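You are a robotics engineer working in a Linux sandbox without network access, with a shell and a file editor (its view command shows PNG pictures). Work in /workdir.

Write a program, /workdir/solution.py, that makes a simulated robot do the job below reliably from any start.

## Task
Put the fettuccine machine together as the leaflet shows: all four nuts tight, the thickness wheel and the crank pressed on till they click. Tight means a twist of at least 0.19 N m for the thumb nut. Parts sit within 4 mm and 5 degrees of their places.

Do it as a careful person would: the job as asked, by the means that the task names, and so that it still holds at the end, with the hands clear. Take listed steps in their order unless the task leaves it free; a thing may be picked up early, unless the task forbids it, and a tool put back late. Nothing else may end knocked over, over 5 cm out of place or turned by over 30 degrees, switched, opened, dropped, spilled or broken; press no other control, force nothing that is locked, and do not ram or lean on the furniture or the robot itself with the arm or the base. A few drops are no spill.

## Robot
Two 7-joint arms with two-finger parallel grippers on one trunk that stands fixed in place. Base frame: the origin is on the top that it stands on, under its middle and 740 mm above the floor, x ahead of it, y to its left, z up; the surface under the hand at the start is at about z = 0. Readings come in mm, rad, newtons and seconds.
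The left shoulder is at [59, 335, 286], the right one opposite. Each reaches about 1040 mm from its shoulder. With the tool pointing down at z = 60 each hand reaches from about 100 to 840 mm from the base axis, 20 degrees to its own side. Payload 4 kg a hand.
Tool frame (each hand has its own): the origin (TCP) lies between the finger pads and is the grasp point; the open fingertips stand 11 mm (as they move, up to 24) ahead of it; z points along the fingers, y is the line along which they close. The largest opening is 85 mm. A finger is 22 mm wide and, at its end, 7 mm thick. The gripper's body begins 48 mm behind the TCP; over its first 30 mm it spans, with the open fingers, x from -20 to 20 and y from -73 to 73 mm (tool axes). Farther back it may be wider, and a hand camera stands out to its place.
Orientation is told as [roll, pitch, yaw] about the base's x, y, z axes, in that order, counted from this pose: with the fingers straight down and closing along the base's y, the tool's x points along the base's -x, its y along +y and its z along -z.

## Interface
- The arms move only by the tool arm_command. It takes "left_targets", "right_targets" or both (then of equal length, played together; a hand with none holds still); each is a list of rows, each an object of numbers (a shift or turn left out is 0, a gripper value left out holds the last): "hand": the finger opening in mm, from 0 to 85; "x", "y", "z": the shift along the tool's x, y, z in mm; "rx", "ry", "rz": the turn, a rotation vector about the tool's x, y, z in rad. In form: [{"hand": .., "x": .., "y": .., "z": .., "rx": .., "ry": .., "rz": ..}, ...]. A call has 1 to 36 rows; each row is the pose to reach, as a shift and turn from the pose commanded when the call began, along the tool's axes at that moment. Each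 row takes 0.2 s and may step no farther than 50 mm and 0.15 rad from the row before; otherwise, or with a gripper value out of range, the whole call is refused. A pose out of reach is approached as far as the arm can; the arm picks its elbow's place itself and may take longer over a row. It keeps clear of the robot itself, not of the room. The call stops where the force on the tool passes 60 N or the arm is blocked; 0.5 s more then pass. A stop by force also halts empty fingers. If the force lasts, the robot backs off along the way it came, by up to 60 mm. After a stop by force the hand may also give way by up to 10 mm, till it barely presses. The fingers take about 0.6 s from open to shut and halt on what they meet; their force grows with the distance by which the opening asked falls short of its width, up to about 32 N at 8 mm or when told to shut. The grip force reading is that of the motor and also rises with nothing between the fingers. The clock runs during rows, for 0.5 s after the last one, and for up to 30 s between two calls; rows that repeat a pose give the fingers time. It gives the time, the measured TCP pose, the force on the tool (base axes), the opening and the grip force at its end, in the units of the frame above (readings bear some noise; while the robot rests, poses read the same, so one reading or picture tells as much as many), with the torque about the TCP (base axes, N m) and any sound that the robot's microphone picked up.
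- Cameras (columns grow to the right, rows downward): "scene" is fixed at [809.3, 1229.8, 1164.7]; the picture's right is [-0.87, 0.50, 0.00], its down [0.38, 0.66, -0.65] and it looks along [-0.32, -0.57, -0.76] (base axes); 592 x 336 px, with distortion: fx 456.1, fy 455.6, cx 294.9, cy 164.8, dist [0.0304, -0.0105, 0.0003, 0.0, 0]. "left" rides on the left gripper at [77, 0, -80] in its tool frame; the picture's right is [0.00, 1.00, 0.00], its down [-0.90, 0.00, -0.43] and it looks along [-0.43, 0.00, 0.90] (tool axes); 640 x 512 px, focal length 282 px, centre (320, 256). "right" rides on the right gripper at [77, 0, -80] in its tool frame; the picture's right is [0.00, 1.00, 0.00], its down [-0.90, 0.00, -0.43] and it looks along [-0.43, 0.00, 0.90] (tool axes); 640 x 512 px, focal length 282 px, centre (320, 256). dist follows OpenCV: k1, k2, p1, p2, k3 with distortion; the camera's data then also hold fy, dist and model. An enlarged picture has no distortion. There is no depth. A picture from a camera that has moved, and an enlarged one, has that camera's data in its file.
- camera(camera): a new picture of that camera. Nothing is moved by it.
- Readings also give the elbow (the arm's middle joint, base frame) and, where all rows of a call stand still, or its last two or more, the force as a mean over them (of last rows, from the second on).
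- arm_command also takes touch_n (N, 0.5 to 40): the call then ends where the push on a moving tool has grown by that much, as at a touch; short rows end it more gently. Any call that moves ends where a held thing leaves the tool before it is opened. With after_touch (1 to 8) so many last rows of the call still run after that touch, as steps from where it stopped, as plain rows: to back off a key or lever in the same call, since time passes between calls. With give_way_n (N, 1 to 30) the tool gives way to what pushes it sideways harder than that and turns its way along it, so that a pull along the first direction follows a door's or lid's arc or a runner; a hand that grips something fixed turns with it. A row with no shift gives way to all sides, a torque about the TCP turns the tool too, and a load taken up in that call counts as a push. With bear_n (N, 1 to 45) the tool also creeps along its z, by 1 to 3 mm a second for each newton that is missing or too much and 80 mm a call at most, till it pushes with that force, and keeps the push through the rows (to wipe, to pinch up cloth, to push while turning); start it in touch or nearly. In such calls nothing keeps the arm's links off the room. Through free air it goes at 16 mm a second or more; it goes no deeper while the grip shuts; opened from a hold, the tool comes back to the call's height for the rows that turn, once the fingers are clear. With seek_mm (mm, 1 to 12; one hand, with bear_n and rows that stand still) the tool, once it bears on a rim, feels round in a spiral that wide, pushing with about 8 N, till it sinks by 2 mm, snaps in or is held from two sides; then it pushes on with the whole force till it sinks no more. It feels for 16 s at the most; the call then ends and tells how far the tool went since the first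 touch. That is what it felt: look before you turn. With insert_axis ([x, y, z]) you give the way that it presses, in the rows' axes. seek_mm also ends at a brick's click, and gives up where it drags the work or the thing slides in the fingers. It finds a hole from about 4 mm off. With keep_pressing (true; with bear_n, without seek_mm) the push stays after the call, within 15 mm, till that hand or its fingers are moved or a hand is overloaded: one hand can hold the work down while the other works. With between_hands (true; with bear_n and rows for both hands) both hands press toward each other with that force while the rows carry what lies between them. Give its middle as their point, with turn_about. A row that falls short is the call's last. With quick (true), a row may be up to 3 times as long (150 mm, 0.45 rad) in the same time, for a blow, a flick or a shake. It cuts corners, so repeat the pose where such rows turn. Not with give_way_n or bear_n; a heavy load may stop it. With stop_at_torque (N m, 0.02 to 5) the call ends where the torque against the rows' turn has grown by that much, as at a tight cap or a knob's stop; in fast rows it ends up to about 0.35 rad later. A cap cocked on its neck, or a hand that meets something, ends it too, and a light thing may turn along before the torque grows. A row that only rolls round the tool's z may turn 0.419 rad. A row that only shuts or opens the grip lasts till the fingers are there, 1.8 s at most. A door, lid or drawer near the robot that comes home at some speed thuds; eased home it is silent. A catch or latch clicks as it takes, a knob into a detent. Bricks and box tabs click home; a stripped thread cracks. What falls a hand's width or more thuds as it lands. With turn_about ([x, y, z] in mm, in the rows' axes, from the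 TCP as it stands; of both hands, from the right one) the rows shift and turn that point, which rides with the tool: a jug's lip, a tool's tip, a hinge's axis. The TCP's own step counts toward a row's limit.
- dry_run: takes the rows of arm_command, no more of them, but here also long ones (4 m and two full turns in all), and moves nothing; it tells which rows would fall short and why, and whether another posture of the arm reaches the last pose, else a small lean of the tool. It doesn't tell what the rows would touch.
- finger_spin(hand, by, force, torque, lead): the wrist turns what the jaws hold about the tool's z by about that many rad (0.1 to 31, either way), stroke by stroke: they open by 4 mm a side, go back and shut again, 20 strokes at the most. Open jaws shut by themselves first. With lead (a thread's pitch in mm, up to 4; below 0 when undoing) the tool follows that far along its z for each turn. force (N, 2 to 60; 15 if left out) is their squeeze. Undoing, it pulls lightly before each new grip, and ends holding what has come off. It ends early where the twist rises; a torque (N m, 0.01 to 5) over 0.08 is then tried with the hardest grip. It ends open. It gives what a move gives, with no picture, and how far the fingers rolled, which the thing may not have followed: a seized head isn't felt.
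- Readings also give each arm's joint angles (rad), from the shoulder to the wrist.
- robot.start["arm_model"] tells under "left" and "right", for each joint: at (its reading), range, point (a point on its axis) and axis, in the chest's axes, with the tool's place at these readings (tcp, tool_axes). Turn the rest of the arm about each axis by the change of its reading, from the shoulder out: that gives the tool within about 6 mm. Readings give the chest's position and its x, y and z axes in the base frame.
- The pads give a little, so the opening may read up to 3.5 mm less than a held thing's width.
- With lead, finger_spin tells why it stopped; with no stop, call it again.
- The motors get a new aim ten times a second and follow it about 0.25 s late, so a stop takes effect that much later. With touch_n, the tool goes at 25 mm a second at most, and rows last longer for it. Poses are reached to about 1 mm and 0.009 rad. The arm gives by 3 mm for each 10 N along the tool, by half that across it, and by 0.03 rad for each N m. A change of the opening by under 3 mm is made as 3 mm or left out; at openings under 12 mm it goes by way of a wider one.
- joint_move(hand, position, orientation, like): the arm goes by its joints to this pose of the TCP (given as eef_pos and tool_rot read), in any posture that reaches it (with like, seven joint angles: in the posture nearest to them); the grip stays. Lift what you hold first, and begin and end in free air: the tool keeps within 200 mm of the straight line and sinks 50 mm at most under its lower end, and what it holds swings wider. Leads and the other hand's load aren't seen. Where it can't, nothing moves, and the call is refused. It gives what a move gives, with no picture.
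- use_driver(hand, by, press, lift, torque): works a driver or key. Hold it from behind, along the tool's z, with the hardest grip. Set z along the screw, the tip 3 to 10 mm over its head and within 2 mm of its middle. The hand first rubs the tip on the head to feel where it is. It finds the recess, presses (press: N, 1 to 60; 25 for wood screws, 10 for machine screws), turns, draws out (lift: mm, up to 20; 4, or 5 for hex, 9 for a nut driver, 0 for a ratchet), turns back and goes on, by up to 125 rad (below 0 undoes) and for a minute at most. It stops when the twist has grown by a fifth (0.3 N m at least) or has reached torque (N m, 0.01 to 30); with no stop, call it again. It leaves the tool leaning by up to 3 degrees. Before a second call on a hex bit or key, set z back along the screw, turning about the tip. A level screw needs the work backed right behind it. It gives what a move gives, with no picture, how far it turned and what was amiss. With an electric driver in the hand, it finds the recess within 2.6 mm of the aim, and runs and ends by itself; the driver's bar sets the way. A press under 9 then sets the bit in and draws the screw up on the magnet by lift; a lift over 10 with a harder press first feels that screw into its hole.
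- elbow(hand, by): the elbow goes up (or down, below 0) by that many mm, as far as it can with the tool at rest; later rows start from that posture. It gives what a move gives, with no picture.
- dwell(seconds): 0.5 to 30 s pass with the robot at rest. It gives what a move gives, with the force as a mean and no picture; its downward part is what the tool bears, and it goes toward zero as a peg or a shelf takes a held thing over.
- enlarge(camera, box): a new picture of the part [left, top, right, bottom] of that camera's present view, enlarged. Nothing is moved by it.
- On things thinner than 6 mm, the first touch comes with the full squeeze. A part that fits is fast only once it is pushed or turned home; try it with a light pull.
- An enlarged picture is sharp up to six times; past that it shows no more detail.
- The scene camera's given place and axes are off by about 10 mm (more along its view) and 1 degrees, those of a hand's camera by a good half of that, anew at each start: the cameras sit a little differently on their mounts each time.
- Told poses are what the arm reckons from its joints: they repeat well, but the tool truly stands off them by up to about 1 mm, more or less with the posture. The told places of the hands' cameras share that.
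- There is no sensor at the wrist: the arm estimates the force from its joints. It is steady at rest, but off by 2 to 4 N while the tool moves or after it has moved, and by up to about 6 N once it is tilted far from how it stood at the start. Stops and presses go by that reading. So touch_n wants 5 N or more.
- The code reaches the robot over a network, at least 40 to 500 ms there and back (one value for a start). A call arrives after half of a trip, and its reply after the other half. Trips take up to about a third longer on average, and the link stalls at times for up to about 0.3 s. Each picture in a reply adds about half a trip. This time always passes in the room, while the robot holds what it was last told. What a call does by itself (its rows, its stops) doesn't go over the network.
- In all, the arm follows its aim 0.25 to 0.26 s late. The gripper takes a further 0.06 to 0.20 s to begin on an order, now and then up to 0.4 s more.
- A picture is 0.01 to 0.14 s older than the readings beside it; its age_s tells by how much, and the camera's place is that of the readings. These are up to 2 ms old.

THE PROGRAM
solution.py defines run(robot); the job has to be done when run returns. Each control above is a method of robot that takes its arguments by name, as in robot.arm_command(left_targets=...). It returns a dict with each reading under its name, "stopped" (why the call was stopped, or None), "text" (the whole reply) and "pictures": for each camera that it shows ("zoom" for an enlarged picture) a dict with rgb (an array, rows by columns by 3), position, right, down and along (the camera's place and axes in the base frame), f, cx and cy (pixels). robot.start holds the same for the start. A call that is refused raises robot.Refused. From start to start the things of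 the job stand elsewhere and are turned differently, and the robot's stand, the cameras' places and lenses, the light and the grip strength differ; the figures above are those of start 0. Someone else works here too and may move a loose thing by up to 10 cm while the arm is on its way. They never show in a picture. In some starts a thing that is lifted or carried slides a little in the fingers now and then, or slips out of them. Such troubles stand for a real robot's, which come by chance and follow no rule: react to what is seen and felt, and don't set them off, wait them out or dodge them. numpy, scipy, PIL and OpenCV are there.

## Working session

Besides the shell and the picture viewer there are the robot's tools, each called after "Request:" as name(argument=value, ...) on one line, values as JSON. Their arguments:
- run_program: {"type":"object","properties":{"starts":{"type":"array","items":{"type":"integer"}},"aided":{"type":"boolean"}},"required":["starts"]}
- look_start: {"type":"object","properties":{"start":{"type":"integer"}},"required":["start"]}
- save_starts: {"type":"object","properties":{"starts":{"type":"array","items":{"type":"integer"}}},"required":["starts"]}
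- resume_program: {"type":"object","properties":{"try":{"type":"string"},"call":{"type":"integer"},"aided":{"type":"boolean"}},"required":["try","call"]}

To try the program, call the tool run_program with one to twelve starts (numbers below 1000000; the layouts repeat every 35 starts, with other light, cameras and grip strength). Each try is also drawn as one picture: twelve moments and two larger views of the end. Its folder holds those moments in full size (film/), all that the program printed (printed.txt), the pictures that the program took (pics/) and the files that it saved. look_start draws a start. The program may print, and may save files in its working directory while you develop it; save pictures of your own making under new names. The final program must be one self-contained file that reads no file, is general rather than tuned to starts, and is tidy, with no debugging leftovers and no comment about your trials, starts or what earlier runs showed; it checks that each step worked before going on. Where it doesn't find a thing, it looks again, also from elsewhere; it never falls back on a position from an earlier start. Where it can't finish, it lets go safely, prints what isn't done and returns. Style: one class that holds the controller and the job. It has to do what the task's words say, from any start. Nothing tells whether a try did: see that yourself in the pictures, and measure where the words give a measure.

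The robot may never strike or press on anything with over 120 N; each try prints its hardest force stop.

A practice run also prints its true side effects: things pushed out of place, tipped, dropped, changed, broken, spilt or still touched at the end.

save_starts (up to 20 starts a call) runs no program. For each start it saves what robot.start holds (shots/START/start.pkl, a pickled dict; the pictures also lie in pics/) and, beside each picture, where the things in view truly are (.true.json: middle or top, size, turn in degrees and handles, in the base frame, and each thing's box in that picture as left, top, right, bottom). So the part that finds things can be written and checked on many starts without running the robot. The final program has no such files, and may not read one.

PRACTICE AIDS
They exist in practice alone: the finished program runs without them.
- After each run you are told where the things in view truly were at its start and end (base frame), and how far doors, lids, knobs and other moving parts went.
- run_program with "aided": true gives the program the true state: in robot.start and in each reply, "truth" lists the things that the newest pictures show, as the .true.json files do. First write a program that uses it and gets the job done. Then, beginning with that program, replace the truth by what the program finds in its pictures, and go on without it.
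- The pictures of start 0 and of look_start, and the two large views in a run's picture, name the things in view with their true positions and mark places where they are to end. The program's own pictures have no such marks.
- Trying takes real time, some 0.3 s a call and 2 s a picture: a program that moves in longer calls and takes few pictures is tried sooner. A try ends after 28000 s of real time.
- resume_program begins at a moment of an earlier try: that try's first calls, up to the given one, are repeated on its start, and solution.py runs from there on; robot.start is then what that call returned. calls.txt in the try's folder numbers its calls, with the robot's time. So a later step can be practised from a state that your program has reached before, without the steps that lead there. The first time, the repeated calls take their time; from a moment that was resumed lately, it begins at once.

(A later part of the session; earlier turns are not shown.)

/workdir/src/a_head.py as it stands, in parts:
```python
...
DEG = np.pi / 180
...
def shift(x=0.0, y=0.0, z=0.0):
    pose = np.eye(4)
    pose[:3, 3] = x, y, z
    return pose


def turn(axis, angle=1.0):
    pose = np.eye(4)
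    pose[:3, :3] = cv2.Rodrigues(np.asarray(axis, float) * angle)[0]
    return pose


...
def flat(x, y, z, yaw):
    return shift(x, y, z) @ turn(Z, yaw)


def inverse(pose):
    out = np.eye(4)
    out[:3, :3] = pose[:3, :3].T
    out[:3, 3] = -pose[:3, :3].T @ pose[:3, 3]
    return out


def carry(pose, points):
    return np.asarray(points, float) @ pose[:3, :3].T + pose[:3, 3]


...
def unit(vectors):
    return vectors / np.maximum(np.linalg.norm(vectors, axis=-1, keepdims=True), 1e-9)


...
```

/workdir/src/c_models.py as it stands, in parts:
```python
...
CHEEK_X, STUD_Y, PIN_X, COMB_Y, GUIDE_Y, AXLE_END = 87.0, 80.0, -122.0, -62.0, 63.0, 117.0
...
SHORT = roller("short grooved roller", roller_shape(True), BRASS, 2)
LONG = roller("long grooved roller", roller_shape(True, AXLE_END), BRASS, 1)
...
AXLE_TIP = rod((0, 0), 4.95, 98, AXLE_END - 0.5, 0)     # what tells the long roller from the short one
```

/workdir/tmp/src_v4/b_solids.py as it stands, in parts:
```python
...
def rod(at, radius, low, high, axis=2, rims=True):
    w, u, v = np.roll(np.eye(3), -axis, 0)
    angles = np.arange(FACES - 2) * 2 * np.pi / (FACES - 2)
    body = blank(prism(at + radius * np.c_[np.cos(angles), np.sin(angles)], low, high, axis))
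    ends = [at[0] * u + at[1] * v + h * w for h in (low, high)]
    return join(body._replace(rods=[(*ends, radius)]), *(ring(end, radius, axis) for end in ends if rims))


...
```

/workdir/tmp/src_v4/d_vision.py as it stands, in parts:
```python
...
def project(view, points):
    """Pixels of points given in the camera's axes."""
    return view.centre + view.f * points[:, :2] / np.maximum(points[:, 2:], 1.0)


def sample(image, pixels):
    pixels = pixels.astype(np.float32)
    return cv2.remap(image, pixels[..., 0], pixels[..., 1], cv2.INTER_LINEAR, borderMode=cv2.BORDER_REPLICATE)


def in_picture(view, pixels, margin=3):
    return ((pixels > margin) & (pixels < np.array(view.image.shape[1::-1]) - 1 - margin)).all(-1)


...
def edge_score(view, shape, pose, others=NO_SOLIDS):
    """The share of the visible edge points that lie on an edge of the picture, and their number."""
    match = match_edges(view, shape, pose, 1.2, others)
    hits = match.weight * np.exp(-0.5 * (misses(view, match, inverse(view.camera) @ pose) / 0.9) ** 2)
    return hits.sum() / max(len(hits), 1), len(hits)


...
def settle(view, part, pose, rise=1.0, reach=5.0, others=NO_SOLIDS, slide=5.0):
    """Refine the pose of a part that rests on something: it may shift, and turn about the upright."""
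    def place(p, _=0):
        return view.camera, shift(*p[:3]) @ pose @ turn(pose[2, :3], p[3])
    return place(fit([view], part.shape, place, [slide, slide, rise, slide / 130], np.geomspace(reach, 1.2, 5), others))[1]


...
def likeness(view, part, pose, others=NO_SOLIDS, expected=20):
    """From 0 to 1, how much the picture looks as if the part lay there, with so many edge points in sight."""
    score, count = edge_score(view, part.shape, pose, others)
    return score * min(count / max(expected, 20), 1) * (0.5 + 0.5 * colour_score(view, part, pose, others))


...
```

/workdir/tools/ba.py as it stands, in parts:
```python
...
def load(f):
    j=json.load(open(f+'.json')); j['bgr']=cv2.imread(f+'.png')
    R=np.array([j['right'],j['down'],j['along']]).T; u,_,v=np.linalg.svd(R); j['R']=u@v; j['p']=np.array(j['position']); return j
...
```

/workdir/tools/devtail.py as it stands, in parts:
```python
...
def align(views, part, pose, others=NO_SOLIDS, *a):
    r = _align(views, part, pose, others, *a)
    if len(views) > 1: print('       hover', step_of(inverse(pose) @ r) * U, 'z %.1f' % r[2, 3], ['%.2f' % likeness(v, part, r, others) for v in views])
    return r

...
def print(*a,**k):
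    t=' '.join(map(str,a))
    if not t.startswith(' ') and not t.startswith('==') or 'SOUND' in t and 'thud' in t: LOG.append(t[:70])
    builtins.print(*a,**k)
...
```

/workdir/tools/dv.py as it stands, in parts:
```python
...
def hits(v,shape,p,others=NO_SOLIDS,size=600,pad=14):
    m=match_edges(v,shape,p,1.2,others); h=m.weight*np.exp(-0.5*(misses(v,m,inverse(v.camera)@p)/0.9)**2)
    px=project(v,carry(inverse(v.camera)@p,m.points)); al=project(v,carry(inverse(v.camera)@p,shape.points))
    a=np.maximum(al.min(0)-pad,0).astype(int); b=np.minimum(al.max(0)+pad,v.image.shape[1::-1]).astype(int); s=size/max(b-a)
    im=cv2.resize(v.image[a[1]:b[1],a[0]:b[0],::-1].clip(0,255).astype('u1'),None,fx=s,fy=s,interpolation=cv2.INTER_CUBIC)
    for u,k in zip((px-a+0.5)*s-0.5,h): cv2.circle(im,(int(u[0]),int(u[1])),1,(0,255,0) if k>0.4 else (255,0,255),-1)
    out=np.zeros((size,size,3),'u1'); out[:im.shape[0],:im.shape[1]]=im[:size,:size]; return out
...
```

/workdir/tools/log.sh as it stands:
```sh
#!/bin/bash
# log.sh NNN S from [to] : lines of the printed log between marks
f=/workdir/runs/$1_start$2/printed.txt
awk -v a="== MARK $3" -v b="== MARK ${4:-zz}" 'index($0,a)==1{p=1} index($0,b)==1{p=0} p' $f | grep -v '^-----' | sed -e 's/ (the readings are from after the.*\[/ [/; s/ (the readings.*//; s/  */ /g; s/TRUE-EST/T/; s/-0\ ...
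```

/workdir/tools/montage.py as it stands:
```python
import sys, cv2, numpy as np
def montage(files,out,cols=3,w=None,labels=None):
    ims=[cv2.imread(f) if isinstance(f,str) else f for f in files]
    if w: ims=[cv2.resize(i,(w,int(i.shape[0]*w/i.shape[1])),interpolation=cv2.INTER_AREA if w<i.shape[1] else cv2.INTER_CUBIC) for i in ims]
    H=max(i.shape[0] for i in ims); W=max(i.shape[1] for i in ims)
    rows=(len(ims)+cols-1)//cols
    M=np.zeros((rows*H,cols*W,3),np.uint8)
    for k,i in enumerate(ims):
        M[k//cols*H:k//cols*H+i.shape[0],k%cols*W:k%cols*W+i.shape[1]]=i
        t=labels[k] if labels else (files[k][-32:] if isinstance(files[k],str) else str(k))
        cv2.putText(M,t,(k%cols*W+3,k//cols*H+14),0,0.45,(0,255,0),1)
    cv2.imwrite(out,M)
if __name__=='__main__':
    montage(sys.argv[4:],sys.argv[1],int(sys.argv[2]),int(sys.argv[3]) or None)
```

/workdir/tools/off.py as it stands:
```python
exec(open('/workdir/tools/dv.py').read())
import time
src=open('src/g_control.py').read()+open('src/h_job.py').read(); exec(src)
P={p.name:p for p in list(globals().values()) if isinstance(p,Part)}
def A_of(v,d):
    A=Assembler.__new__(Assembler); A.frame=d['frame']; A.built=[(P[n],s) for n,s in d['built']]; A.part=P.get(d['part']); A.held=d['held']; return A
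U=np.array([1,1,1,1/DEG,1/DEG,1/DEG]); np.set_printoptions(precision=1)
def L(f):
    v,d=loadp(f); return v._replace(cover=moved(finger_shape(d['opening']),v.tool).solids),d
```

```bash
cd /workdir && python3 tools/montage.py tmp/m.png 3 1500 runs/031_start9/v083_inspect.png runs/031_start9/v087_aim.png runs/031_start9/v088_aim.png runs/031_start9/v089_inspect.png runs/031_start9/film/11_1115s.png runs/031_start9/film/10_955s.png; ls runs/031_start9 | grep -v '^v0'; python3 - <<'E'
import pickle
for n in ('v088_aim','v089_inspect'):
    d=pickle.load(open('/workdir/runs/031_start9/%s.pkl'%n,'rb'))
    for t in d['truth']:
        if 'bar' in t['name'] or 'frame' in t['name'] or 'nut' in t['name']: print(n,t['name'],t['centre'],t.get('yaw'),t.get('tilt'))
E
```

```text
calls.txt
film
film.png
pics
printed.txt
solution.py
state_00.pkl
state_01.pkl
state_02.pkl
state_03.pkl
state_04.pkl
state_05.pkl
state_06.pkl
state_07.pkl
state_08.pkl
state_09.pkl
state_10.pkl
state_11.pkl
state_12.pkl
v088_aim pasta machine frame [344.0, 310.0, 75.0] 88.0 0
v088_aim bearing bar [343.0, 244.0, 132.0] -92.0 0
v088_aim bearing bar [348.0, 418.0, 132.0] 88.0 0
v088_aim thumb nut [430.0, 545.0, 13.0] 90.0 0
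v088_aim thumb nut [422.0, 242.0, 153.0] 179.0 0
v088_aim thumb nut [267.0, 421.0, 153.0] 178.0 0
v088_aim thumb nut [482.0, 600.0, 13.0] 90.0 0
v089_inspect pasta machine frame [344.0, 310.0, 75.0] 88.0 0
v089_inspect bearing bar [343.0, 244.0, 132.0] -92.0 0
v089_inspect bearing bar [348.0, 401.0, 135.0] -91.0 96
v089_inspect thumb nut [430.0, 545.0, 13.0] 90.0 0
v089_inspect thumb nut [422.0, 241.0, 153.0] 179.0 0
v089_inspect thumb nut [380.0, 368.0, 122.0] 131.0 164
v089_inspect thumb nut [482.0, 600.0, 13.0] 90.0 0
```

View /workdir/tmp/m.png

```text
read_image /workdir/tmp/m.png failed: ret.returncode=1, ret.stderr=b'convert: the picture is 4500x2400 pixels; each side may be at most 4096\n'
```

```bash
cd /workdir && python3 tools/montage.py tmp/m.png 3 520 runs/031_start9/v083_inspect.png runs/031_start9/v087_aim.png runs/031_start9/v088_aim.png runs/031_start9/v089_inspect.png runs/031_start9/film/11_1115s.png runs/031_start9/film/10_955s.png
```

```text
(no output)
```

View /workdir/tmp/m.png

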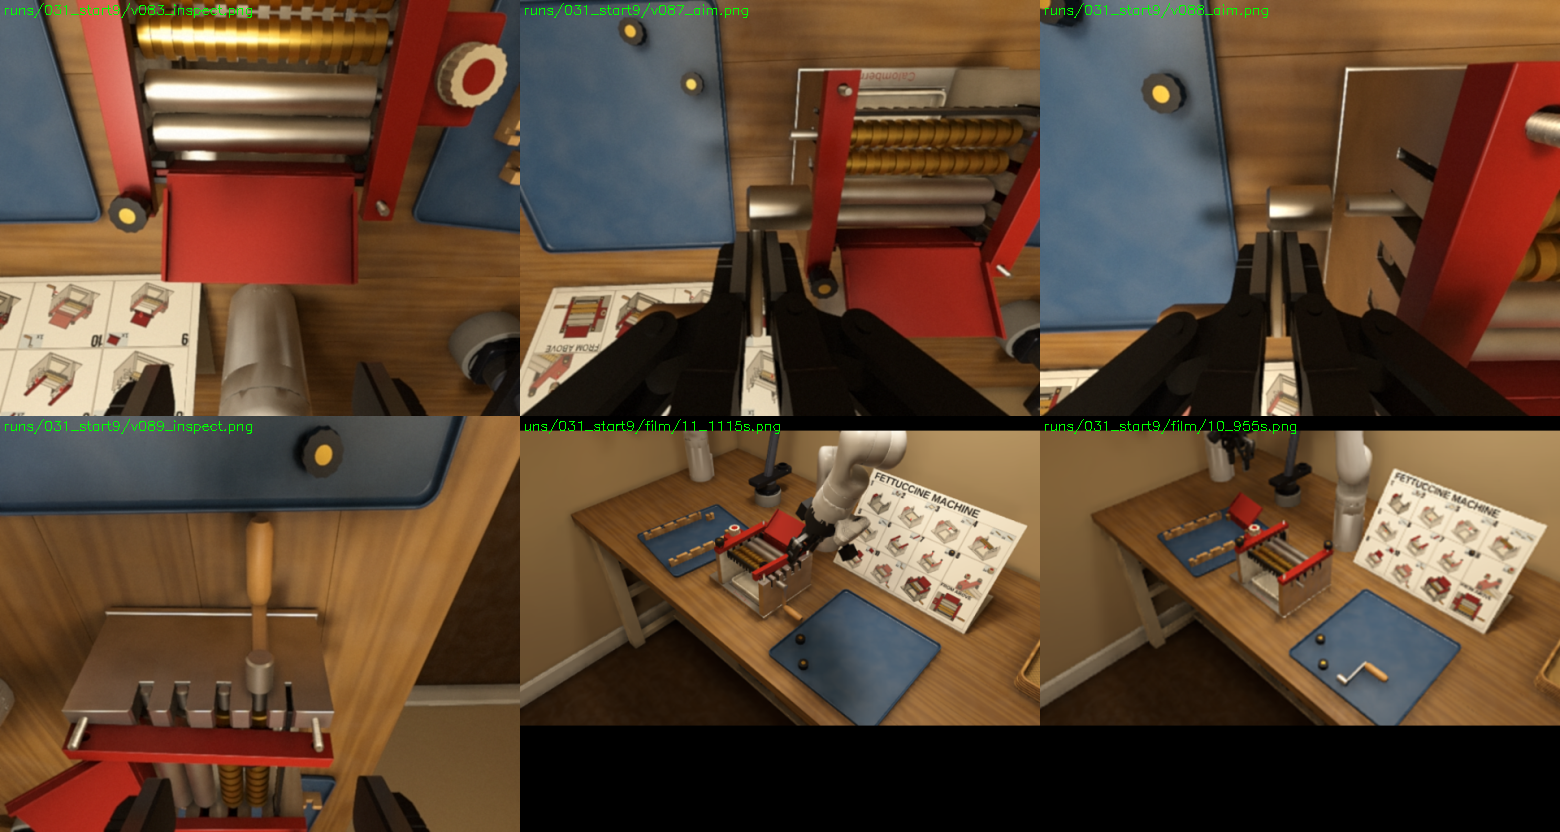

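```bash
cd /workdir && cat runs/031_start22/printed.txt | cut -c1-400 | head -20; tail -5 runs/031_start22/calls.txt; tools/log.sh 031 7 03 | head -40; tools/log.sh 031 11 03 05| head -40; tools/log.sh 031 24 03 05| head -40; tools/log.sh 031 30 04 05| head -40
```

```text
  v001 found frame [269.9 279.6] -9.7
FAILED joint_move was refused: it found no way there; nothing moved
                                                                                                                                                                                                                                                                                                                                                                                                                
FAILED joint_move was refused: it found no way there; nothing moved
3 12.7 s dwell
4 12.8 s enlarge
5 22.3 s joint_move
6 23.4 s dwell
7 23.5 s enlarge
== MARK 03 short grooved roller call 160 t 380.1
 v029 spot short grooved roller 0.51 [429. -43.5 24. ] [0 0 82.5] T [0 -0.5 0 ] tilt 90
 hover [-0.1 -0.2 0.4 0 0 0 ] z 24.4 ['0.50', '0.50']
 v032 hand 0.53 [ 0.2 -0.2 -1.1 0 0.2 0.1] T [-0.5 -0.2 0.6] tilt 90 NOM [ 0 -0.3 0.5]
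 v033 hand 0.51 [ 0.2 -0.5 -1.1 0 0.2 0 ] T [-0.7 0.4 0.2] tilt 90 NOM [ 0.6 -0.1 0.9]
 v034 inspect short grooved roller 0.47 [ 0.1 -0.4 0.7 0 0 0 ] T [0 -0.2 0.8] tilt 90
== MARK 04 long grooved roller call 191 t 446.0
 v035 spot long grooved roller 0.15 [331.3 -70.5 24.1] [0 0 82.5] T [ 4.2 39.1 -0.1] tilt 90
 v036 spot long grooved roller 0.23 [333.8 -51.3 24.1] [0 0 81.8] T [ 1.5 20 -0.1] tilt 90
 v037 spot long grooved roller 0.11 [336.5 -32.3 22.9] [0 0 82.5] T [-1. 0.9 1.1] tilt 90
 v038 spot long grooved roller 0.39 [333.8 -43.6 23.5] [ 0 0 82.5] T [ 1.6 12.2 0.5] tilt 90
 v039 spot long grooved roller 0.28 [336.1 -31.5 24.2] [ 0 0 82.7] T [-0.5 0.1 -0.2] tilt 90
 v040 spot long grooved roller 0.00 [220 100 0.] [0 0 0.] T [ 105.5 -120 24. ] tilt 90
 v041 spot long grooved roller 0.00 [420 300 0.] [0 0 0.] T [ -94.5 -320 24. ] tilt 90
FAILED not found in 7 looks
 
FAILED not found in 7 looks
== MARK 03 short grooved roller call 149 t 330.1
 v028 spot short grooved roller 0.36 [288.1 -8.7 24.4] [0 0 91.5] T [ 94.9 -23.3 -0.4] tilt 90
 hover [ 0 -0.1 -0.3 0 0 0 ] z 24.1 ['0.45', '0.54']
 v030 grip is off
short grooved roller: the fingers did not close on it as meant
 v031 spot short grooved roller 0.60 [382.6 -32.1 24.4] [ 0 0 91.5] T [ 0.4 0.1 -0.4] tilt 90
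 hover [-0.1 -0.1 -0.4 0 0 0 ] z 24.0 ['0.60', '0.69']
 v034 hand 0.56 [ 0.2 0.2 0.2 0 -0.3 0.2] T [-0.3 0.4 -0.2] tilt 90 NOM [-0.6 0.5 -0.1]
 v035 hand 0.55 [0 0.3 0.3 0 -0.3 0.1] T [-0.6 -0.2 -0.1] tilt 90 NOM [ 0.2 0.8 -0.2]
 v036 inspect short grooved roller 0.58 [ 0 0.1 0.7 0 0.1 -0.3] T [0.4 0.8 0.3] tilt 90
== MARK 04 long grooved roller call 199 t 428.4
 v037 spot long grooved roller 0.56 [288.1 -34.7 24.6] [0 0 91.3] T [ 0.2 0.2 -0.6] tilt 90
 hover [-0.1 -0.4 -0.6 0 0 0 ] z 24.0 ['0.54', '0.70']
 v040 hand 0.57 [-0.4 0.1 0.6 0 -0.2 0.1] T [0.4 0.4 0.1] tilt 90 NOM [ 0.1 -0.3 -0.7]
 v041 hand 0.53 [-0.4 0.4 0.8 0 -0.2 0.1] T [-0.2 0.2 -0.7] tilt 90 NOM [ 0.2 0.6 -0.1]
 v042 inspect long grooved roller 0.62 [ 0.2 -0.1 0.7 0 0.3 -0.1] T [0.3 1.1 0.2] tilt 90
== MARK 03 short grooved roller call 149 t 403.6
 v028 spot short grooved roller 0.39 [274.2 52.7 24.2] [ 0 0 83.2] T [ 90.8 -36.7 -0.2] tilt 90
 hover [ 0 0.1 -0.5 0 0 -0.1] z 23.7 ['0.39', '0.45']
 v030 grip is off
short grooved roller: the fingers did not close on it as meant
 v031 spot short grooved roller 0.53 [363.9 16. 24. ] [ 0 0 83.2] T [ 1.1 0 0 ] tilt 90
 hover [ 0 -0.4 -0.3 0 0 0 ] z 23.7 ['0.50', '0.59']
 v034 hand 0.57 [-0.1 0.7 -0.6 0 -0.3 -0.2] T [ 0.9 -0.6 0.2] tilt 89 NOM [-0.8 0.1 0.4]
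 v035 hand 0.47 [-0.1 0.7 -0.3 0 -0.4 -0.1] T [0.7 0 0.6] tilt 90 NOM [-0.2 0 -0.3]
 v036 inspect short grooved roller 0.51 [-0.4 -0.2 0.8 0 0 0.2] T [ 0.7 -1.4 0.3] tilt 90
== MARK 04 long grooved roller call 199 t 525.9
 v037 spot long grooved roller 0.46 [270.1 27.4 24.2] [ 0 0 83.2] T [ 0.6 -0.8 -0.2] tilt 90
 hover [-0.1 -0.4 -0.6 0 0 0 ] z 23.6 ['0.47', '0.67']
 v040 hand 0.59 [ 0.4 0 0.5 0 -0.6 -0.1] T [-0.1 -1. -0.5] tilt 89 NOM [ 0.6 0.2 -0.1]
 v041 hand 0.56 [ 0 -0.2 0.3 0 -0.6 -0.1] T [ 0.3 -1. 0.2] tilt 90 NOM [ 1. -0.4 -0.6]
 v042 inspect long grooved roller 0.57 [0.3 0.2 0.4 0 0.2 0.3] T [ 0.4 -0.9 0.3] tilt 90
== MARK 04 long grooved roller call 180 t 392.3
 v034 spot long grooved roller 0.38 [265. -10.7 24.6] [ 0 0 -88.4] T [-1.3 3.2 -0.6] tilt 90
 hover [ 0.1 -1.2 0.1 0 0 0.7] z 24.6 ['0.42', '0.49']
 v036 grip is off
long grooved roller: the fingers did not close on it as meant
 v037 spot long grooved roller 0.48 [263.3 -30.7 25. ] [0 0 92.3] T [ 0.1 0.2 -1. ] tilt 90
 hover [ 0 -0.2 -0.5 0 0 0.1] z 24.5 ['0.59', '0.73']
 v040 hand 0.63 [ 0.1 0.5 -0.2 0 0.3 0.1] T [ 0.2 -0.4 -0.4] tilt 90 NOM [0.3 0.4 0.6]
 v041 hand 0.61 [0.2 0.3 0.4 0 0.3 0.1] T [ 0.4 -0.1 -0.5] tilt 90 NOM [-0.1 0 0.2]
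 v042 inspect long grooved roller 0.69 [ 0.4 -0.1 0.6 0 0.1 -0.3] T [ 0.2 0.8 -0.3] tilt 90
```

```bash
cd /workdir && cat tools/dv.py | head -80; cat tmp/t4.py | head -40
```

```text
# dev helpers on top of src/*
import sys, json, glob, os
sys.path.insert(0,'/workdir/tools')
from montage import montage
G=globals()
for f in sorted(glob.glob('/workdir/src/[a-f]_*.py')):
    exec(compile(open(f).read(),f,'exec'),G)
np.set_printoptions(suppress=True,precision=3,linewidth=170)
def loadv(f,mount=np.zeros(6)):
    j=json.load(open(f+'.json')); rgb=cv2.imread(f+'.png')[...,::-1]
    T=np.eye(4); T[:3,:3]=Rotation.from_matrix(np.array([j['right'],j['down'],j['along']]).T).as_matrix(); T[:3,3]=j['position']
    return View(cv2.GaussianBlur(rgb.astype('f4'),(0,0),0.8),j['f'],np.array([j['cx'],j['cy']])-0.5,T@nudge(mount),None,NO_SOLIDS)
def draw(view,items,scale=2,others=NO_SOLIDS,crop=False):
    im=cv2.resize(view.image[...,::-1].clip(0,255).astype('u1'),None,fx=scale,fy=scale,interpolation=cv2.INTER_CUBIC); allp=[]
    for shape,pose in items:
        _,px,_=visible_edges(view,shape,pose,others); allp.append(px)
        for u in (px+0.5)*scale-0.5: cv2.circle(im,(int(u[0]*16),int(u[1]*16)),14,(0,255,0),-1,cv2.LINE_AA,4)
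    if crop and sum(map(len,allp)):
        p=np.concatenate(allp)*scale; a=np.maximum(p.min(0)-25,0).astype(int); b=(p.max(0)+25).astype(int); im=im[a[1]:b[1],a[0]:b[0]].copy()
    return im
def lastruns(n=1): 
    return sorted(glob.glob('/workdir/runs/*'),key=lambda s:(int(os.path.basename(s).split('_')[0]),int(s.split('start')[1].split('_')[0])))[-n:]
def fit_dims(views,build,dims,free,pose0,mount0,mount_slack=(3,3,3,.01,.01,.01),pose_slack=(5,5,1e-3,1e-6,1e-6,.03),reaches=(6,4,3,2,1.5,1.2,1.2),vslack=(.4,.4,.4,.001,.001,.001),others=NO_SOLIDS,dslack=2.):
    """joint fit of model dimensions, object pose, camera mount and small per-view errors"""
    global samples_on, fused
    so,fu=samples_on,fused
    dims=dict(dims); nv=len(views); nd=len(free)
    slack=np.r_[[dslack]*nd,pose_slack,mount_slack,np.tile(vslack,nv)]
    p=np.zeros(len(slack)); d0=np.array([dims[k] for k in free],float)
    cams=lambda p:[v.camera@nudge(mount0+p[nd+6:nd+12]+p[nd+12+6*k:nd+18+6*k]) for k,v in enumerate(views)]
    pose=lambda p:pose0@nudge(p[nd:nd+6])
    D=lambda p:dims|dict(zip(free,d0+p[:nd]))
    for reach in reaches:
        log=[]; keeps=[]
        def rec(l,gap=2.5): r=so(l,gap); log.append(r); return r
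        def frec(*s):
            a=join(*s); G['samples_on']=so; b=fu(*s); G['samples_on']=rec
            S={tuple(x) for x in np.c_[b.points,b.tangents]}; keeps.append(np.array([tuple(x) in S for x in np.c_[a.points,a.tangents]],bool)); return b
        G['samples_on'],G['fused']=rec,frec
        sh=build(D(p)); eyes=[carry(inverse(pose(p)),c[:3,3]) for c in cams(p)]
        base=[outline(sh,e)[0] for e in eyes]
        dP=[]
        for i in range(nd):
            it=iter(log); ki=iter(keeps)
            def frep(*s): a=join(*s); k=next(ki); return a._replace(points=a.points[k],tangents=a.tangents[k])
            G['samples_on'],G['fused']=(lambda l,gap=2.5:next(it)),frep
            q=p.copy(); q[i]+=0.01; s2=build(D(q)); dP.append([(outline(s2,e)[0]-b)/0.01 for e,b in zip(eyes,base)])
        G['samples_on'],G['fused']=so,fu
        M=[match_edges(v._replace(camera=c),sh,pose(p),reach,others) for v,c in zip(views,cams(p))]
        from scipy.spatial import cKDTree
        idx=[cKDTree(b).query(m.points)[1] if len(m.points) else np.zeros(0,int) for b,m in zip(base,M)]
        dPk=[np.array([dP[i][k][idx[k]] for i in range(nd)]).reshape(nd,-1,3) for k in range(nv)]
        pb=p.copy()
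        def res(q): return np.concatenate([misses(v,m._replace(points=m.points+np.tensordot(q[:nd]-pb[:nd],dPk[k],1)),inverse(c)@pose(q)) for k,(v,m,c) in enumerate(zip(views,M,cams(q)))])
        w0=np.concatenate([m.weight for m in M])
        for _ in range(3):
            r=res(p); J=np.stack([(res(p+d)-r)*100 for d in np.diag(slack/100)],1)
            W=J.T*(0.2*w0/(1+(r/(0.5*reach))**2)**2); H=W@J+np.eye(len(p))
            p=p-slack*np.linalg.solve(H,W@r+p/slack)
    sd=slack*np.sqrt(np.diag(np.linalg.inv(H)))
    print('median miss',np.median(abs(res(p))[w0>0.5]).round(2),'n',len(w0))
    print(', '.join('%s=%.2f(%.2f)'%(k,d0[i]+p[i],sd[i]) for i,k in enumerate(free)))
    print('pose',pose(p)[:3,3],step_of(pose(p))[3:]/DEG,'mount',(mount0+p[nd+6:nd+12])*[1,1,1,1/DEG,1/DEG,1/DEG],'sd',sd[nd+6:nd+12]*[1,1,1,1/DEG,1/DEG,1/DEG])
    print('view errs rms',np.sqrt((p[nd+12:].reshape(-1,6)**2).mean(0))*[1,1,1,1/DEG,1/DEG,1/DEG])
    return D(p),pose(p),mount0+p[nd+6:nd+12],[v._replace(camera=c) for v,c in zip(views,cams(p))]
import pickle
def loadp(f):
    f=glob.glob(f+'*.pkl')[0]; d=pickle.load(open(f,'rb')); v=View(*d['view'])
    return v._replace(image=cv2.GaussianBlur(cv2.imread(f[:-4]+'.png')[...,::-1].astype('f4'),(0,0),0.8)),d
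def plan(v,x0,x1,y0,y1,z,s=3):
    X_,Y_=np.meshgrid(np.arange(x0,x1,1/s),np.arange(y0,y1,1/s))
    px=project(v,carry(inverse(v.camera),np.c_[X_.ravel(),Y_.ravel(),np.full(X_.size,z)])).reshape(*X_.shape,2)
    return sample(v.image,px)[...,::-1].clip(0,255).astype('u1').copy()
def hits(v,shape,p,others=NO_SOLIDS,size=600,pad=14):
    m=match_edges(v,shape,p,1.2,others); h=m.weight*np.exp(-0.5*(misses(v,m,inverse(v.camera)@p)/0.9)**2)
    px=project(v,carry(inverse(v.camera)@p,m.points)); al=project(v,carry(inverse(v.camera)@p,shape.points))
    a=np.maximum(al.min(0)-pad,0).astype(int); b=np.minimum(al.max(0)+pad,v.image.shape[1::-1]).astype(int); s=size/max(b-a)
    im=cv2.resize(v.image[a[1]:b[1],a[0]:b[0],::-1].clip(0,255).astype('u1'),None,fx=s,fy=s,interpolation=cv2.INTER_CUBIC)
    for u,k in zip((px-a+0.5)*s-0.5,h): cv2.circle(im,(int(u[0]),int(u[1])),1,(0,255,0) if k>0.4 else (255,0,255),-1)
    out=np.zeros((size,size,3),'u1'); out[:im.shape[0],:im.shape[1]]=im[:size,:size]; return out
exec(open('tools/off.py').read())
for f in ('runs/030_start9/v081','runs/030_start9/v082','runs/030_start9/v085','runs/030_start9/v086','runs/030_start5/v080','runs/030_start5/v084','runs/030_start4/v085','runs/030_start4/v086','runs/026_start8/v086','runs/026_start0/v081'):
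    v,d=L(f); A=A_of(v,d); A.taken=d['held0']; t=time.time(); s=A.follow_part(v); T=[t for t in d['truth'] if 'chute' in t['name']][0]
    print(f,'%.2f'%s,T['centre']-carry(v.tool@A.held,(CHUTE.shape.points.min(0)+CHUTE.shape.points.max(0))/2),'%.1f s'%(time.time()-t),A.taken[1,3].round())
```

```bash
cd /workdir && python3 tools/montage.py tmp/m.png 3 640 runs/031_start7/v029_find.png runs/031_start7/v037_find.png runs/031_start7/v039_find.png runs/031_start11/v028_find.png runs/031_start24/v028_find.png runs/031_start30/v034_find.png
```

```text
(no output)
```

View /workdir/tmp/m.png

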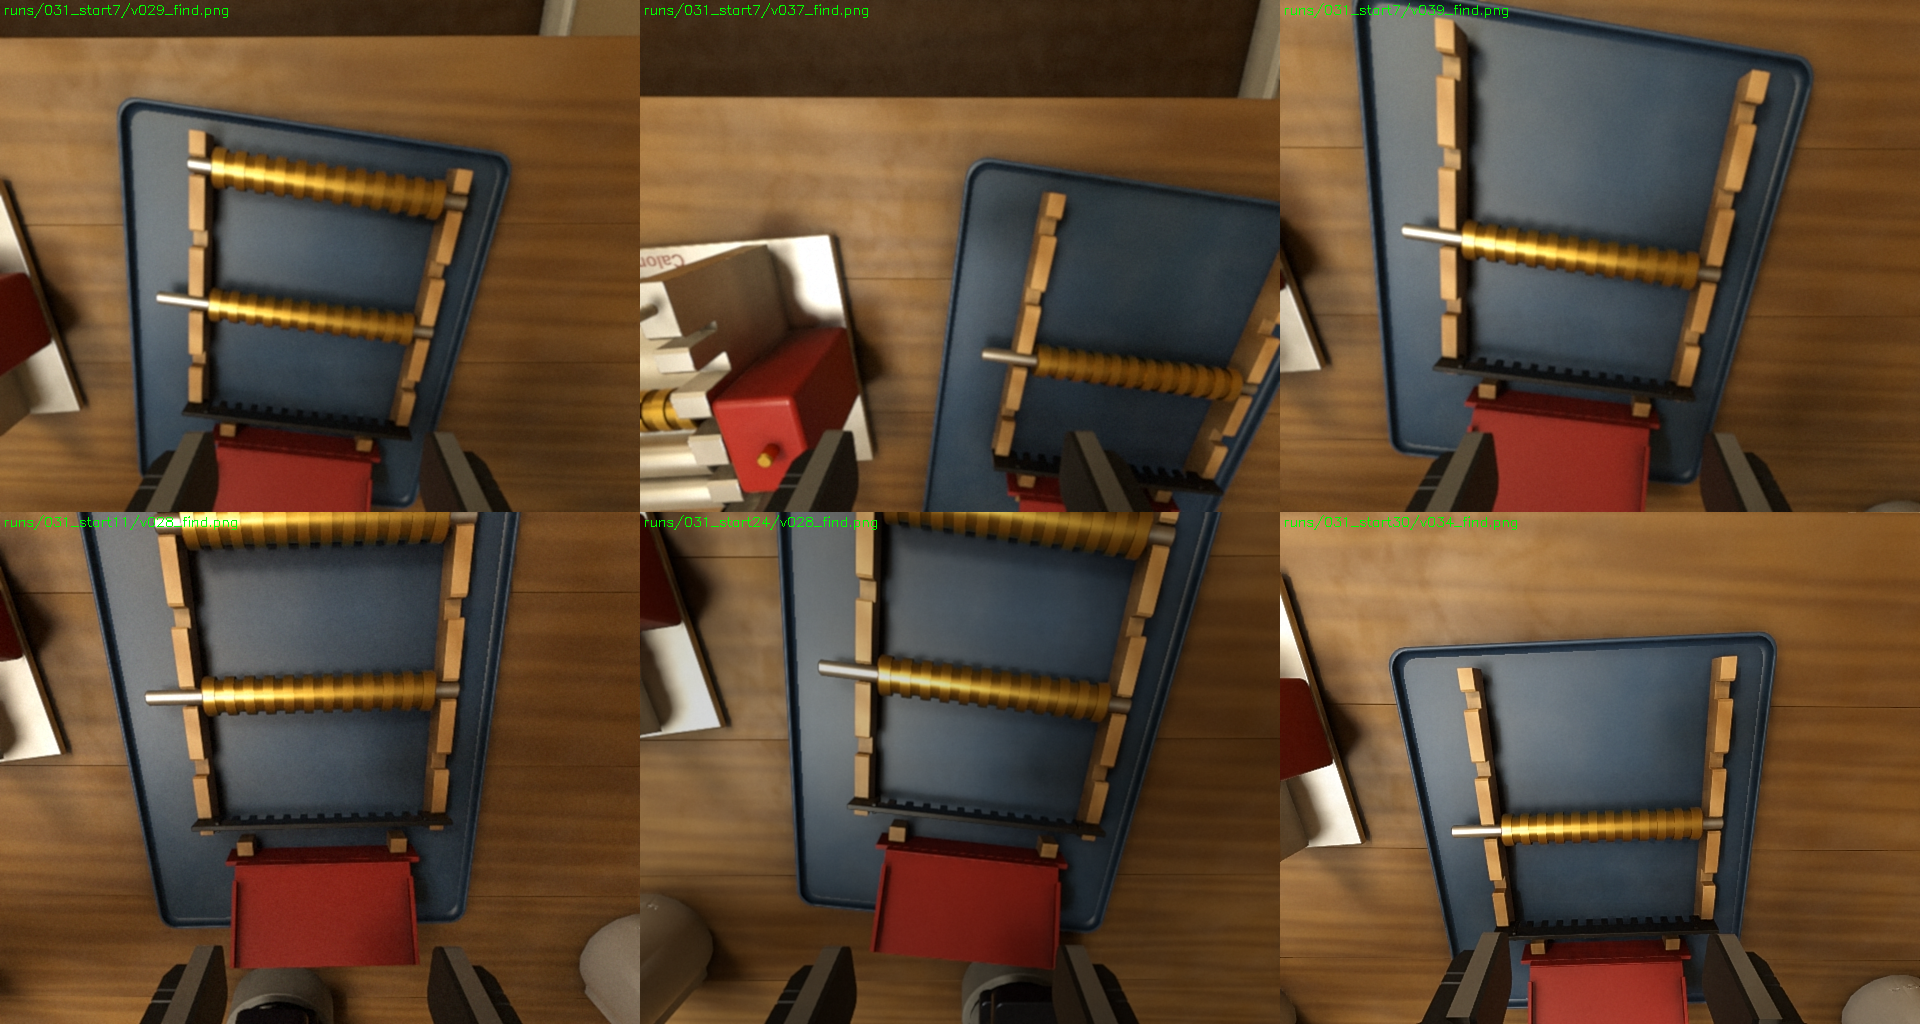

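```bash
cd /workdir && cat > tmp/t.py <<'E'
exec(open('tools/off.py').read())
ims=[]
for f in ('runs/031_start7/v037','runs/031_start7/v039','runs/031_start11/v028','runs/031_start24/v028','runs/031_start30/v034','runs/031_start30/v037'):
    v,d=L(f); T=[t for t in d['truth'] if 'long' in t['name']][0]
    print(T)
    pose=flat(*T['centre'],T['yaw']*DEG)@shift(x=-11.5)
    pose=align([v],LONG,settle(v,LONG,pose,3))
    print(likeness(v,LONG,pose),edge_score(v,AXLE_TIP,pose))
    s=hits(v,rod((0,0),4.95,60,AXLE_END-0.5,0),pose,size=500,pad=10)
    ims.append(s)
cv2.imwrite('tmp/m.png',np.vstack([np.hstack(ims[:3])[:300],np.hstack(ims[3:])[:300]]))
E
python3 tmp/t.py
```

```text
{'name': 'long grooved roller', 'centre': [337.0, -20.0, 24.0], 'size': [25.0, 25.0, 211.0], 'yaw': 171.0, 'tilt': 90, 'foot_top_z': [12.0, 36.0]}
0.02721464381102968 (np.float64(0.0), 0)
{'name': 'long grooved roller', 'centre': [337.0, -20.0, 24.0], 'size': [25.0, 25.0, 211.0], 'yaw': 171.0, 'tilt': 90, 'foot_top_z': [12.0, 36.0]}
0.041422918716167656 (np.float64(0.0970051392790472), 47)
{'name': 'long grooved roller', 'centre': [289.0, -23.0, 24.0], 'size': [25.0, 25.0, 211.0], 'yaw': 179.0, 'tilt': 90, 'foot_top_z': [12.0, 36.0]}
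0.07348019783998781 (np.float64(0.0800540330265223), 46)
{'name': 'long grooved roller', 'centre': [273.0, 38.0, 24.0], 'size': [25.0, 25.0, 211.0], 'yaw': 171.0, 'tilt': 90, 'foot_top_z': [12.0, 36.0]}
0.060132397315602125 (np.float64(0.14232423685420098), 45)
{'name': 'long grooved roller', 'centre': [264.0, -19.0, 24.0], 'size': [25.0, 25.0, 211.0], 'yaw': -179.0, 'tilt': 90, 'foot_top_z': [12.0, 36.0]}
0.041658307004977975 (np.float64(0.045845964500416864), 47)
{'name': 'long grooved roller', 'centre': [263.0, -19.0, 24.0], 'size': [25.0, 25.0, 211.0], 'yaw': -179.0, 'tilt': 90, 'foot_top_z': [12.0, 36.0]}
0.04497559064425013 (np.float64(0.08647716271854461), 47)
```

```bash
cd /workdir && sed -i "s/T\['yaw'\]\*DEG/(T['yaw']-90)*DEG/" tmp/t.py && python3 tmp/t.py | grep -v name
```

```text
0.4011768430178624 (np.float64(0.29228472732967237), 40)
0.48339991476773875 (np.float64(0.3870773818783603), 47)
0.577618264283215 (np.float64(0.507710120987056), 47)
0.49645365002021274 (np.float64(0.4602635548975785), 44)
0.5891882238277675 (np.float64(0.29031803495038117), 47)
0.6092961529038893 (np.float64(0.3980024654971659), 44)
```

View /workdir/tmp/m.png

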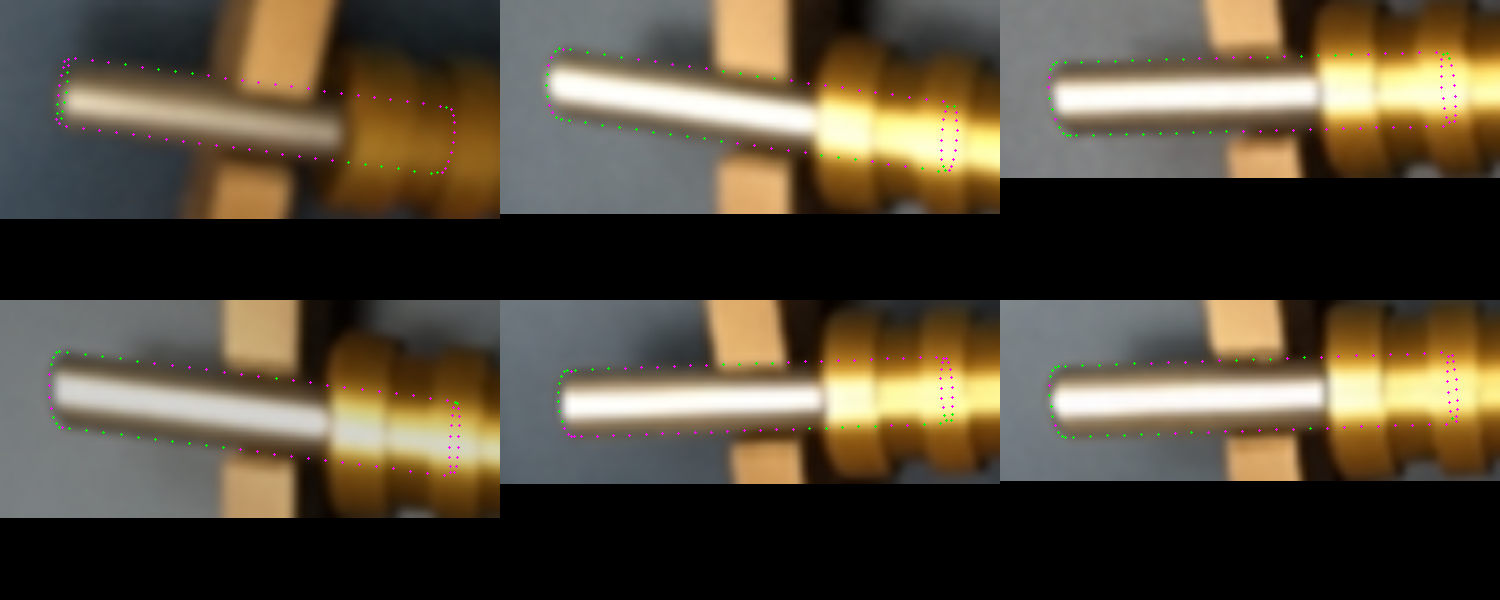

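```bash
cd /workdir && cat > tmp/t.py <<'E'
exec(open('tools/off.py').read())
def axle_shows(view, pose):
    across = unit(np.cross(X, carry(inverse(pose), view.camera[:3, 3])))
    def profile(begin, aside):
        spots = np.arange(begin, begin + 10)[:, None, None] * X + (np.arange(-3.5, 4) + aside)[:, None] * across
        pixels = project(view, carry(inverse(view.camera) @ pose, spots.reshape(-1, 3)))
        return sample(view.image, pixels.reshape(10, 8, 2)).mean(0) if in_picture(view,pixels).all() else np.nan
    tip = profile(103, 0)
    unlike = min(np.linalg.norm(tip - profile(103, aside)) for aside in (-11, 11))
    return unlike / (unlike + np.linalg.norm(tip - profile(82, 0)))
pos,neg,slips=[],[],[]
for f in sorted(glob.glob('runs/0[23][016]_start*/v0[23]?_find.pkl')):
    try: v,d=L(f[:-9])
    except Exception as e: continue
    for T in d['truth'] or []:
        if 'grooved' not in T['name'] or T['centre'][2]>40: continue
        long='long' in T['name']
        pose=flat(*T['centre'],(T['yaw']-90)*DEG)@shift(x=-11.5*long)
        if not in_picture(v,project(v,carry(inverse(v.camera),pose[:3,3])[None]),10).all(): continue
        pose=align([v],SHORT,settle(v,SHORT,pose,3))
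        sc=[likeness(v,SHORT,pose@shift(x=13*k)) for k in range(-3,4)]
        if sc[3]<0.25: continue
        a,b=axle_shows(v,pose),axle_shows(v,pose@turn(Z,np.pi))
        (pos if long else neg).append((a,f)); neg.append((b,f)); slips.append((sc[3]-max(sc[:3]+sc[4:]),sc[3],f))
k=lambda l:sorted((round(float(x[0]),2),x[-1][5:-9]) for x in l if x[0]==x[0])
print(len(pos),k(pos)[:8]); print(len(neg),k(neg)[-8:]); print(k(slips)[:10]); print(np.percentile([s[1] for s in slips],[0,5,25,50]))
E
time python3 tmp/t.py
```

```text
71 [(0.41, '031_start6/v025'), (0.44, '026_start5/v024'), (0.67, '026_start3/v020'), (0.68, '031_start6/v038'), (0.76, '031_start7/v037'), (0.82, '030_start6/v033'), (0.83, '030_start6/v032'), (0.83, '031_start6/v031')]
143 [(0.08, '031_start30/v028'), (0.08, '031_start7/v039'), (0.09, '030_start6/v022'), (0.09, '031_start30/v022'), (0.1, '030_start6/v027'), (0.1, '031_start6/v025'), (0.1, '031_start6/v031'), (0.19, '031_start26/v036')]
[(0.03, '031_start7/v037'), (0.04, '026_start5/v024'), (0.05, '026_start5/v029'), (0.05, '031_start6/v025'), (0.05, '031_start7/v038'), (0.06, '030_start5/v024'), (0.06, '030_start5/v029'), (0.06, '030_start9/v029'), (0.06, '030_start9/v030'), (0.06, '031_start11/v028')]
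[0.3 0.4 0.5 0.6]
real	0m39.482s
user	0m39.018s
sys	0m0.380s
```

```bash
cd /workdir && tools/log.sh 031 11 11 | head -40; ls runs/031_start11 | grep png | tail -22 | tr '\n' ' '
```

```text
== MARK 11 feed chute call 454 t 904.1
 v079 spot feed chute 0.51 [169. -41.2 7.3] [-1.4 -1.4 91.6] T [-0.3 4. -0.1] tilt 3
 hover [ 0.4 0.1 -0.5 0 0 0 ] z 6.8 ['0.49', '0.49']
 v082 hand 0.22 [-1. 1.8 -0.7 0.2 1.1 1.1] T [-14.4 -2. 0.3] tilt 36 NOM [-11.9 0.9 10.9]
 v082 frame True [ 0.1 -1.5 0.1 0.5]
 v083 hand 0.22 [-1.2 1.4 -0.4 -0.3 1.2 1.1] T [-14.1 -1.4 1. ] tilt 36 NOM [-12.1 0.6 10.2]
 v084 inspect feed chute 0.05 [0 -0.7 -0.3 0.6 -0.3 0.2] T [ -8.2 0 -108.7] tilt 100
feed chute: it does not sit in its place
 v085 spot feed chute 0.28 [290.9 400.6 138. ] [ -5.2 82.8 -152.5] T [ -72.5 -52.6 -107.4] tilt 100
 v086 spot feed chute 0.34 [178.6 296.9 15. ] [-20.6 18.3 -85.6] T [ 2.7 -3.7 -11.9] tilt 100
 v087 spot feed chute 0.34 [174.9 297.4 0.3] [-27.9 33.6 -83.9] T [ 0.5 -0.9 14.6] tilt 100
 v088 spot feed chute 0.21 [46. 17.8 5.9] [-53.1 -56.3 80.5] T [230.3 281.3 36.5] tilt 100
 v089 spot feed chute 0.25 [323.2 399.9 137.8] [ -1.4 22.5 -171.3] T [-103.1 -66.2 -141.9] tilt 100
 v090 spot feed chute 0.05 [297.3 429.2 16.9] [-69.9 5.4 -7.6] T [ -80.1 -184. 25.6] tilt 100
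 v091 spot feed chute 0.35 [200.6 293. 1.7] [-19.7 20.9 -86.5] T [-19.8 2.4 2.1] tilt 100
FAILED not found in 7 looks
 
short grooved roller: the fingers did not close on it as meant | thumb nut: it is no longer where it was | feed chute: it does not sit in its place | 
v071_aim.png v072_aim.png v073_inspect.png v074_find.png v075_pick.png v076_aim.png v077_aim.png v078_inspect.png v079_find.png v080_pick.png v081_grips_true.png v082_aim.png v083_aim.png v084_inspect.png v085_find.png v086_find.png v087_find.png v088_find.png v089_find.png v090_find.png v091_find.png v092_find.png 
```

```bash
cd /workdir && python3 tools/montage.py tmp/m.png 3 520 runs/031_start11/v079_find.png runs/031_start11/v080_pick.png runs/031_start11/v081_grips_true.png runs/031_start11/v082_aim.png runs/031_start11/v083_aim.png runs/031_start11/v086_find.png; python3 - <<'E'
import pickle,glob
for n in ('v079','v080','v081','v082','v083'):
    d=pickle.load(open(glob.glob('/workdir/runs/031_start11/%s*.pkl'%n)[0],'rb'))
    print(n,d['opening'],[(t['centre'],t['yaw'],t['tilt']) for t in d['truth'] if 'chute' in t['name']], d['view'][4][:3,3].round(1))
E
grep -h "hand 0" -A0 /dev/null; for s in 6 9 13 21 24 30 32 34; do tools/log.sh 031 $s 11 12 | grep " hand " | head -2; done
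```

```text
v079 60.1 [([140.0, -38.0, 51.0], 92.0, 3)] [143.7 -39.4 235. ]
v080 14.1 [([140.0, -38.0, 51.0], 92.0, 3)] [ 194.6 -104.9  132.5]
v081 3.1 [([140.0, -41.0, 51.0], 92.0, 3)] [ 156.2 -105.2   85.2]
v082 3.1 [([216.0, 294.0, 216.0], 98.0, 36)] [255.9 234.6 250. ]
v083 3.1 [([219.0, 294.0, 193.0], 98.0, 36)] [258.1 233.7 225.9]
 v096 hand 0.78 [-0.8 1.9 -1.8 -0.2 1.4 1.4] T [ 0 -0.2 -0.8] tilt 2 NOM [0.2 0.6 3.3]
 v097 hand 0.77 [-0.9 1.9 -2.3 -0.2 1.5 1.4] T [ 0.5 -0.8 -0.5] tilt 1 NOM [0.8 1.3 3.2]
 v081 hand 0.68 [-0.7 2.9 -1.9 0 1.3 1.3] T [ 0.1 -0.5 0.5] tilt 2 NOM [-1.2 0.8 2.9]
 v082 hand 0.72 [-0.8 2.8 -2. -0.3 1.5 1.2] T [ 0.6 -0.8 0.6] tilt 1 NOM [-0.8 1. 2.8]
 v079 hand 0.77 [-1.6 4.8 -3.4 1.7 1.8 1.1] T [ 0.7 -0.2 -0.1] tilt 2 NOM [-0.3 0.8 4. ]
 v080 hand 0.74 [-1.7 4.5 -3.6 1.5 1.9 1.1] T [-0.1 0.3 0.3] tilt 1 NOM [-0.9 0.5 4.3]
 v076 hand 0.78 [-1.1 1.6 -1. -0.1 1.2 1.1] T [ 0.2 -0.1 -0.5] tilt 1 NOM [-0.1 0.8 2.1]
 v077 hand 0.77 [-1. 1.6 -1.4 -0.1 1.3 1.2] T [0.2 0.4 0 ] tilt 1 NOM [-0.1 0.1 2. ]
 v082 hand 0.68 [-0.3 0.3 -1. -0.3 1. 0.6] T [ 0.7 -0.5 0.2] tilt 1 NOM [0.7 0.4 0.7]
 v083 hand 0.69 [-0.5 0.9 -1.6 -0.4 1.3 0.8] T [ 0.9 -1. 0 ] tilt 1 NOM [0.9 1. 1.6]
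 v084 hand 0.82 [-1.5 0.9 -1.9 -0.5 1.5 1.2] T [ 0.3 0.2 -0.7] tilt 2 NOM [1.1 0.7 2.8]
 v085 hand 0.80 [-1.8 1. -2.2 -0.5 1.7 1.2] T [ 0.6 0 -0.5] tilt 1 NOM [1.4 1.1 2.8]
 v079 hand 0.76 [-1.2 0.8 -0.7 -0.8 1. 1.2] T [0.3 0.6 0.7] tilt 2 NOM [-0.7 0.4 1.1]
 v080 hand 0.75 [-1.3 0.8 -0.6 -0.9 1. 1.2] T [-0.3 -0.3 0.5] tilt 1 NOM [-1. 1.4 1.6]
 v078 hand 0.73 [-3.6 7. -6.1 0.4 4.6 4.2] T [ 0.7 -0.3 -0.1] tilt 5 NOM [-0.5 2.3 8.6]
 v079 hand 0.71 [-3.8 7.2 -6.3 0.2 4.8 4.3] T [ 0.5 -0.6 -0.7] tilt 1 NOM [-0.3 2.8 9.5]
```

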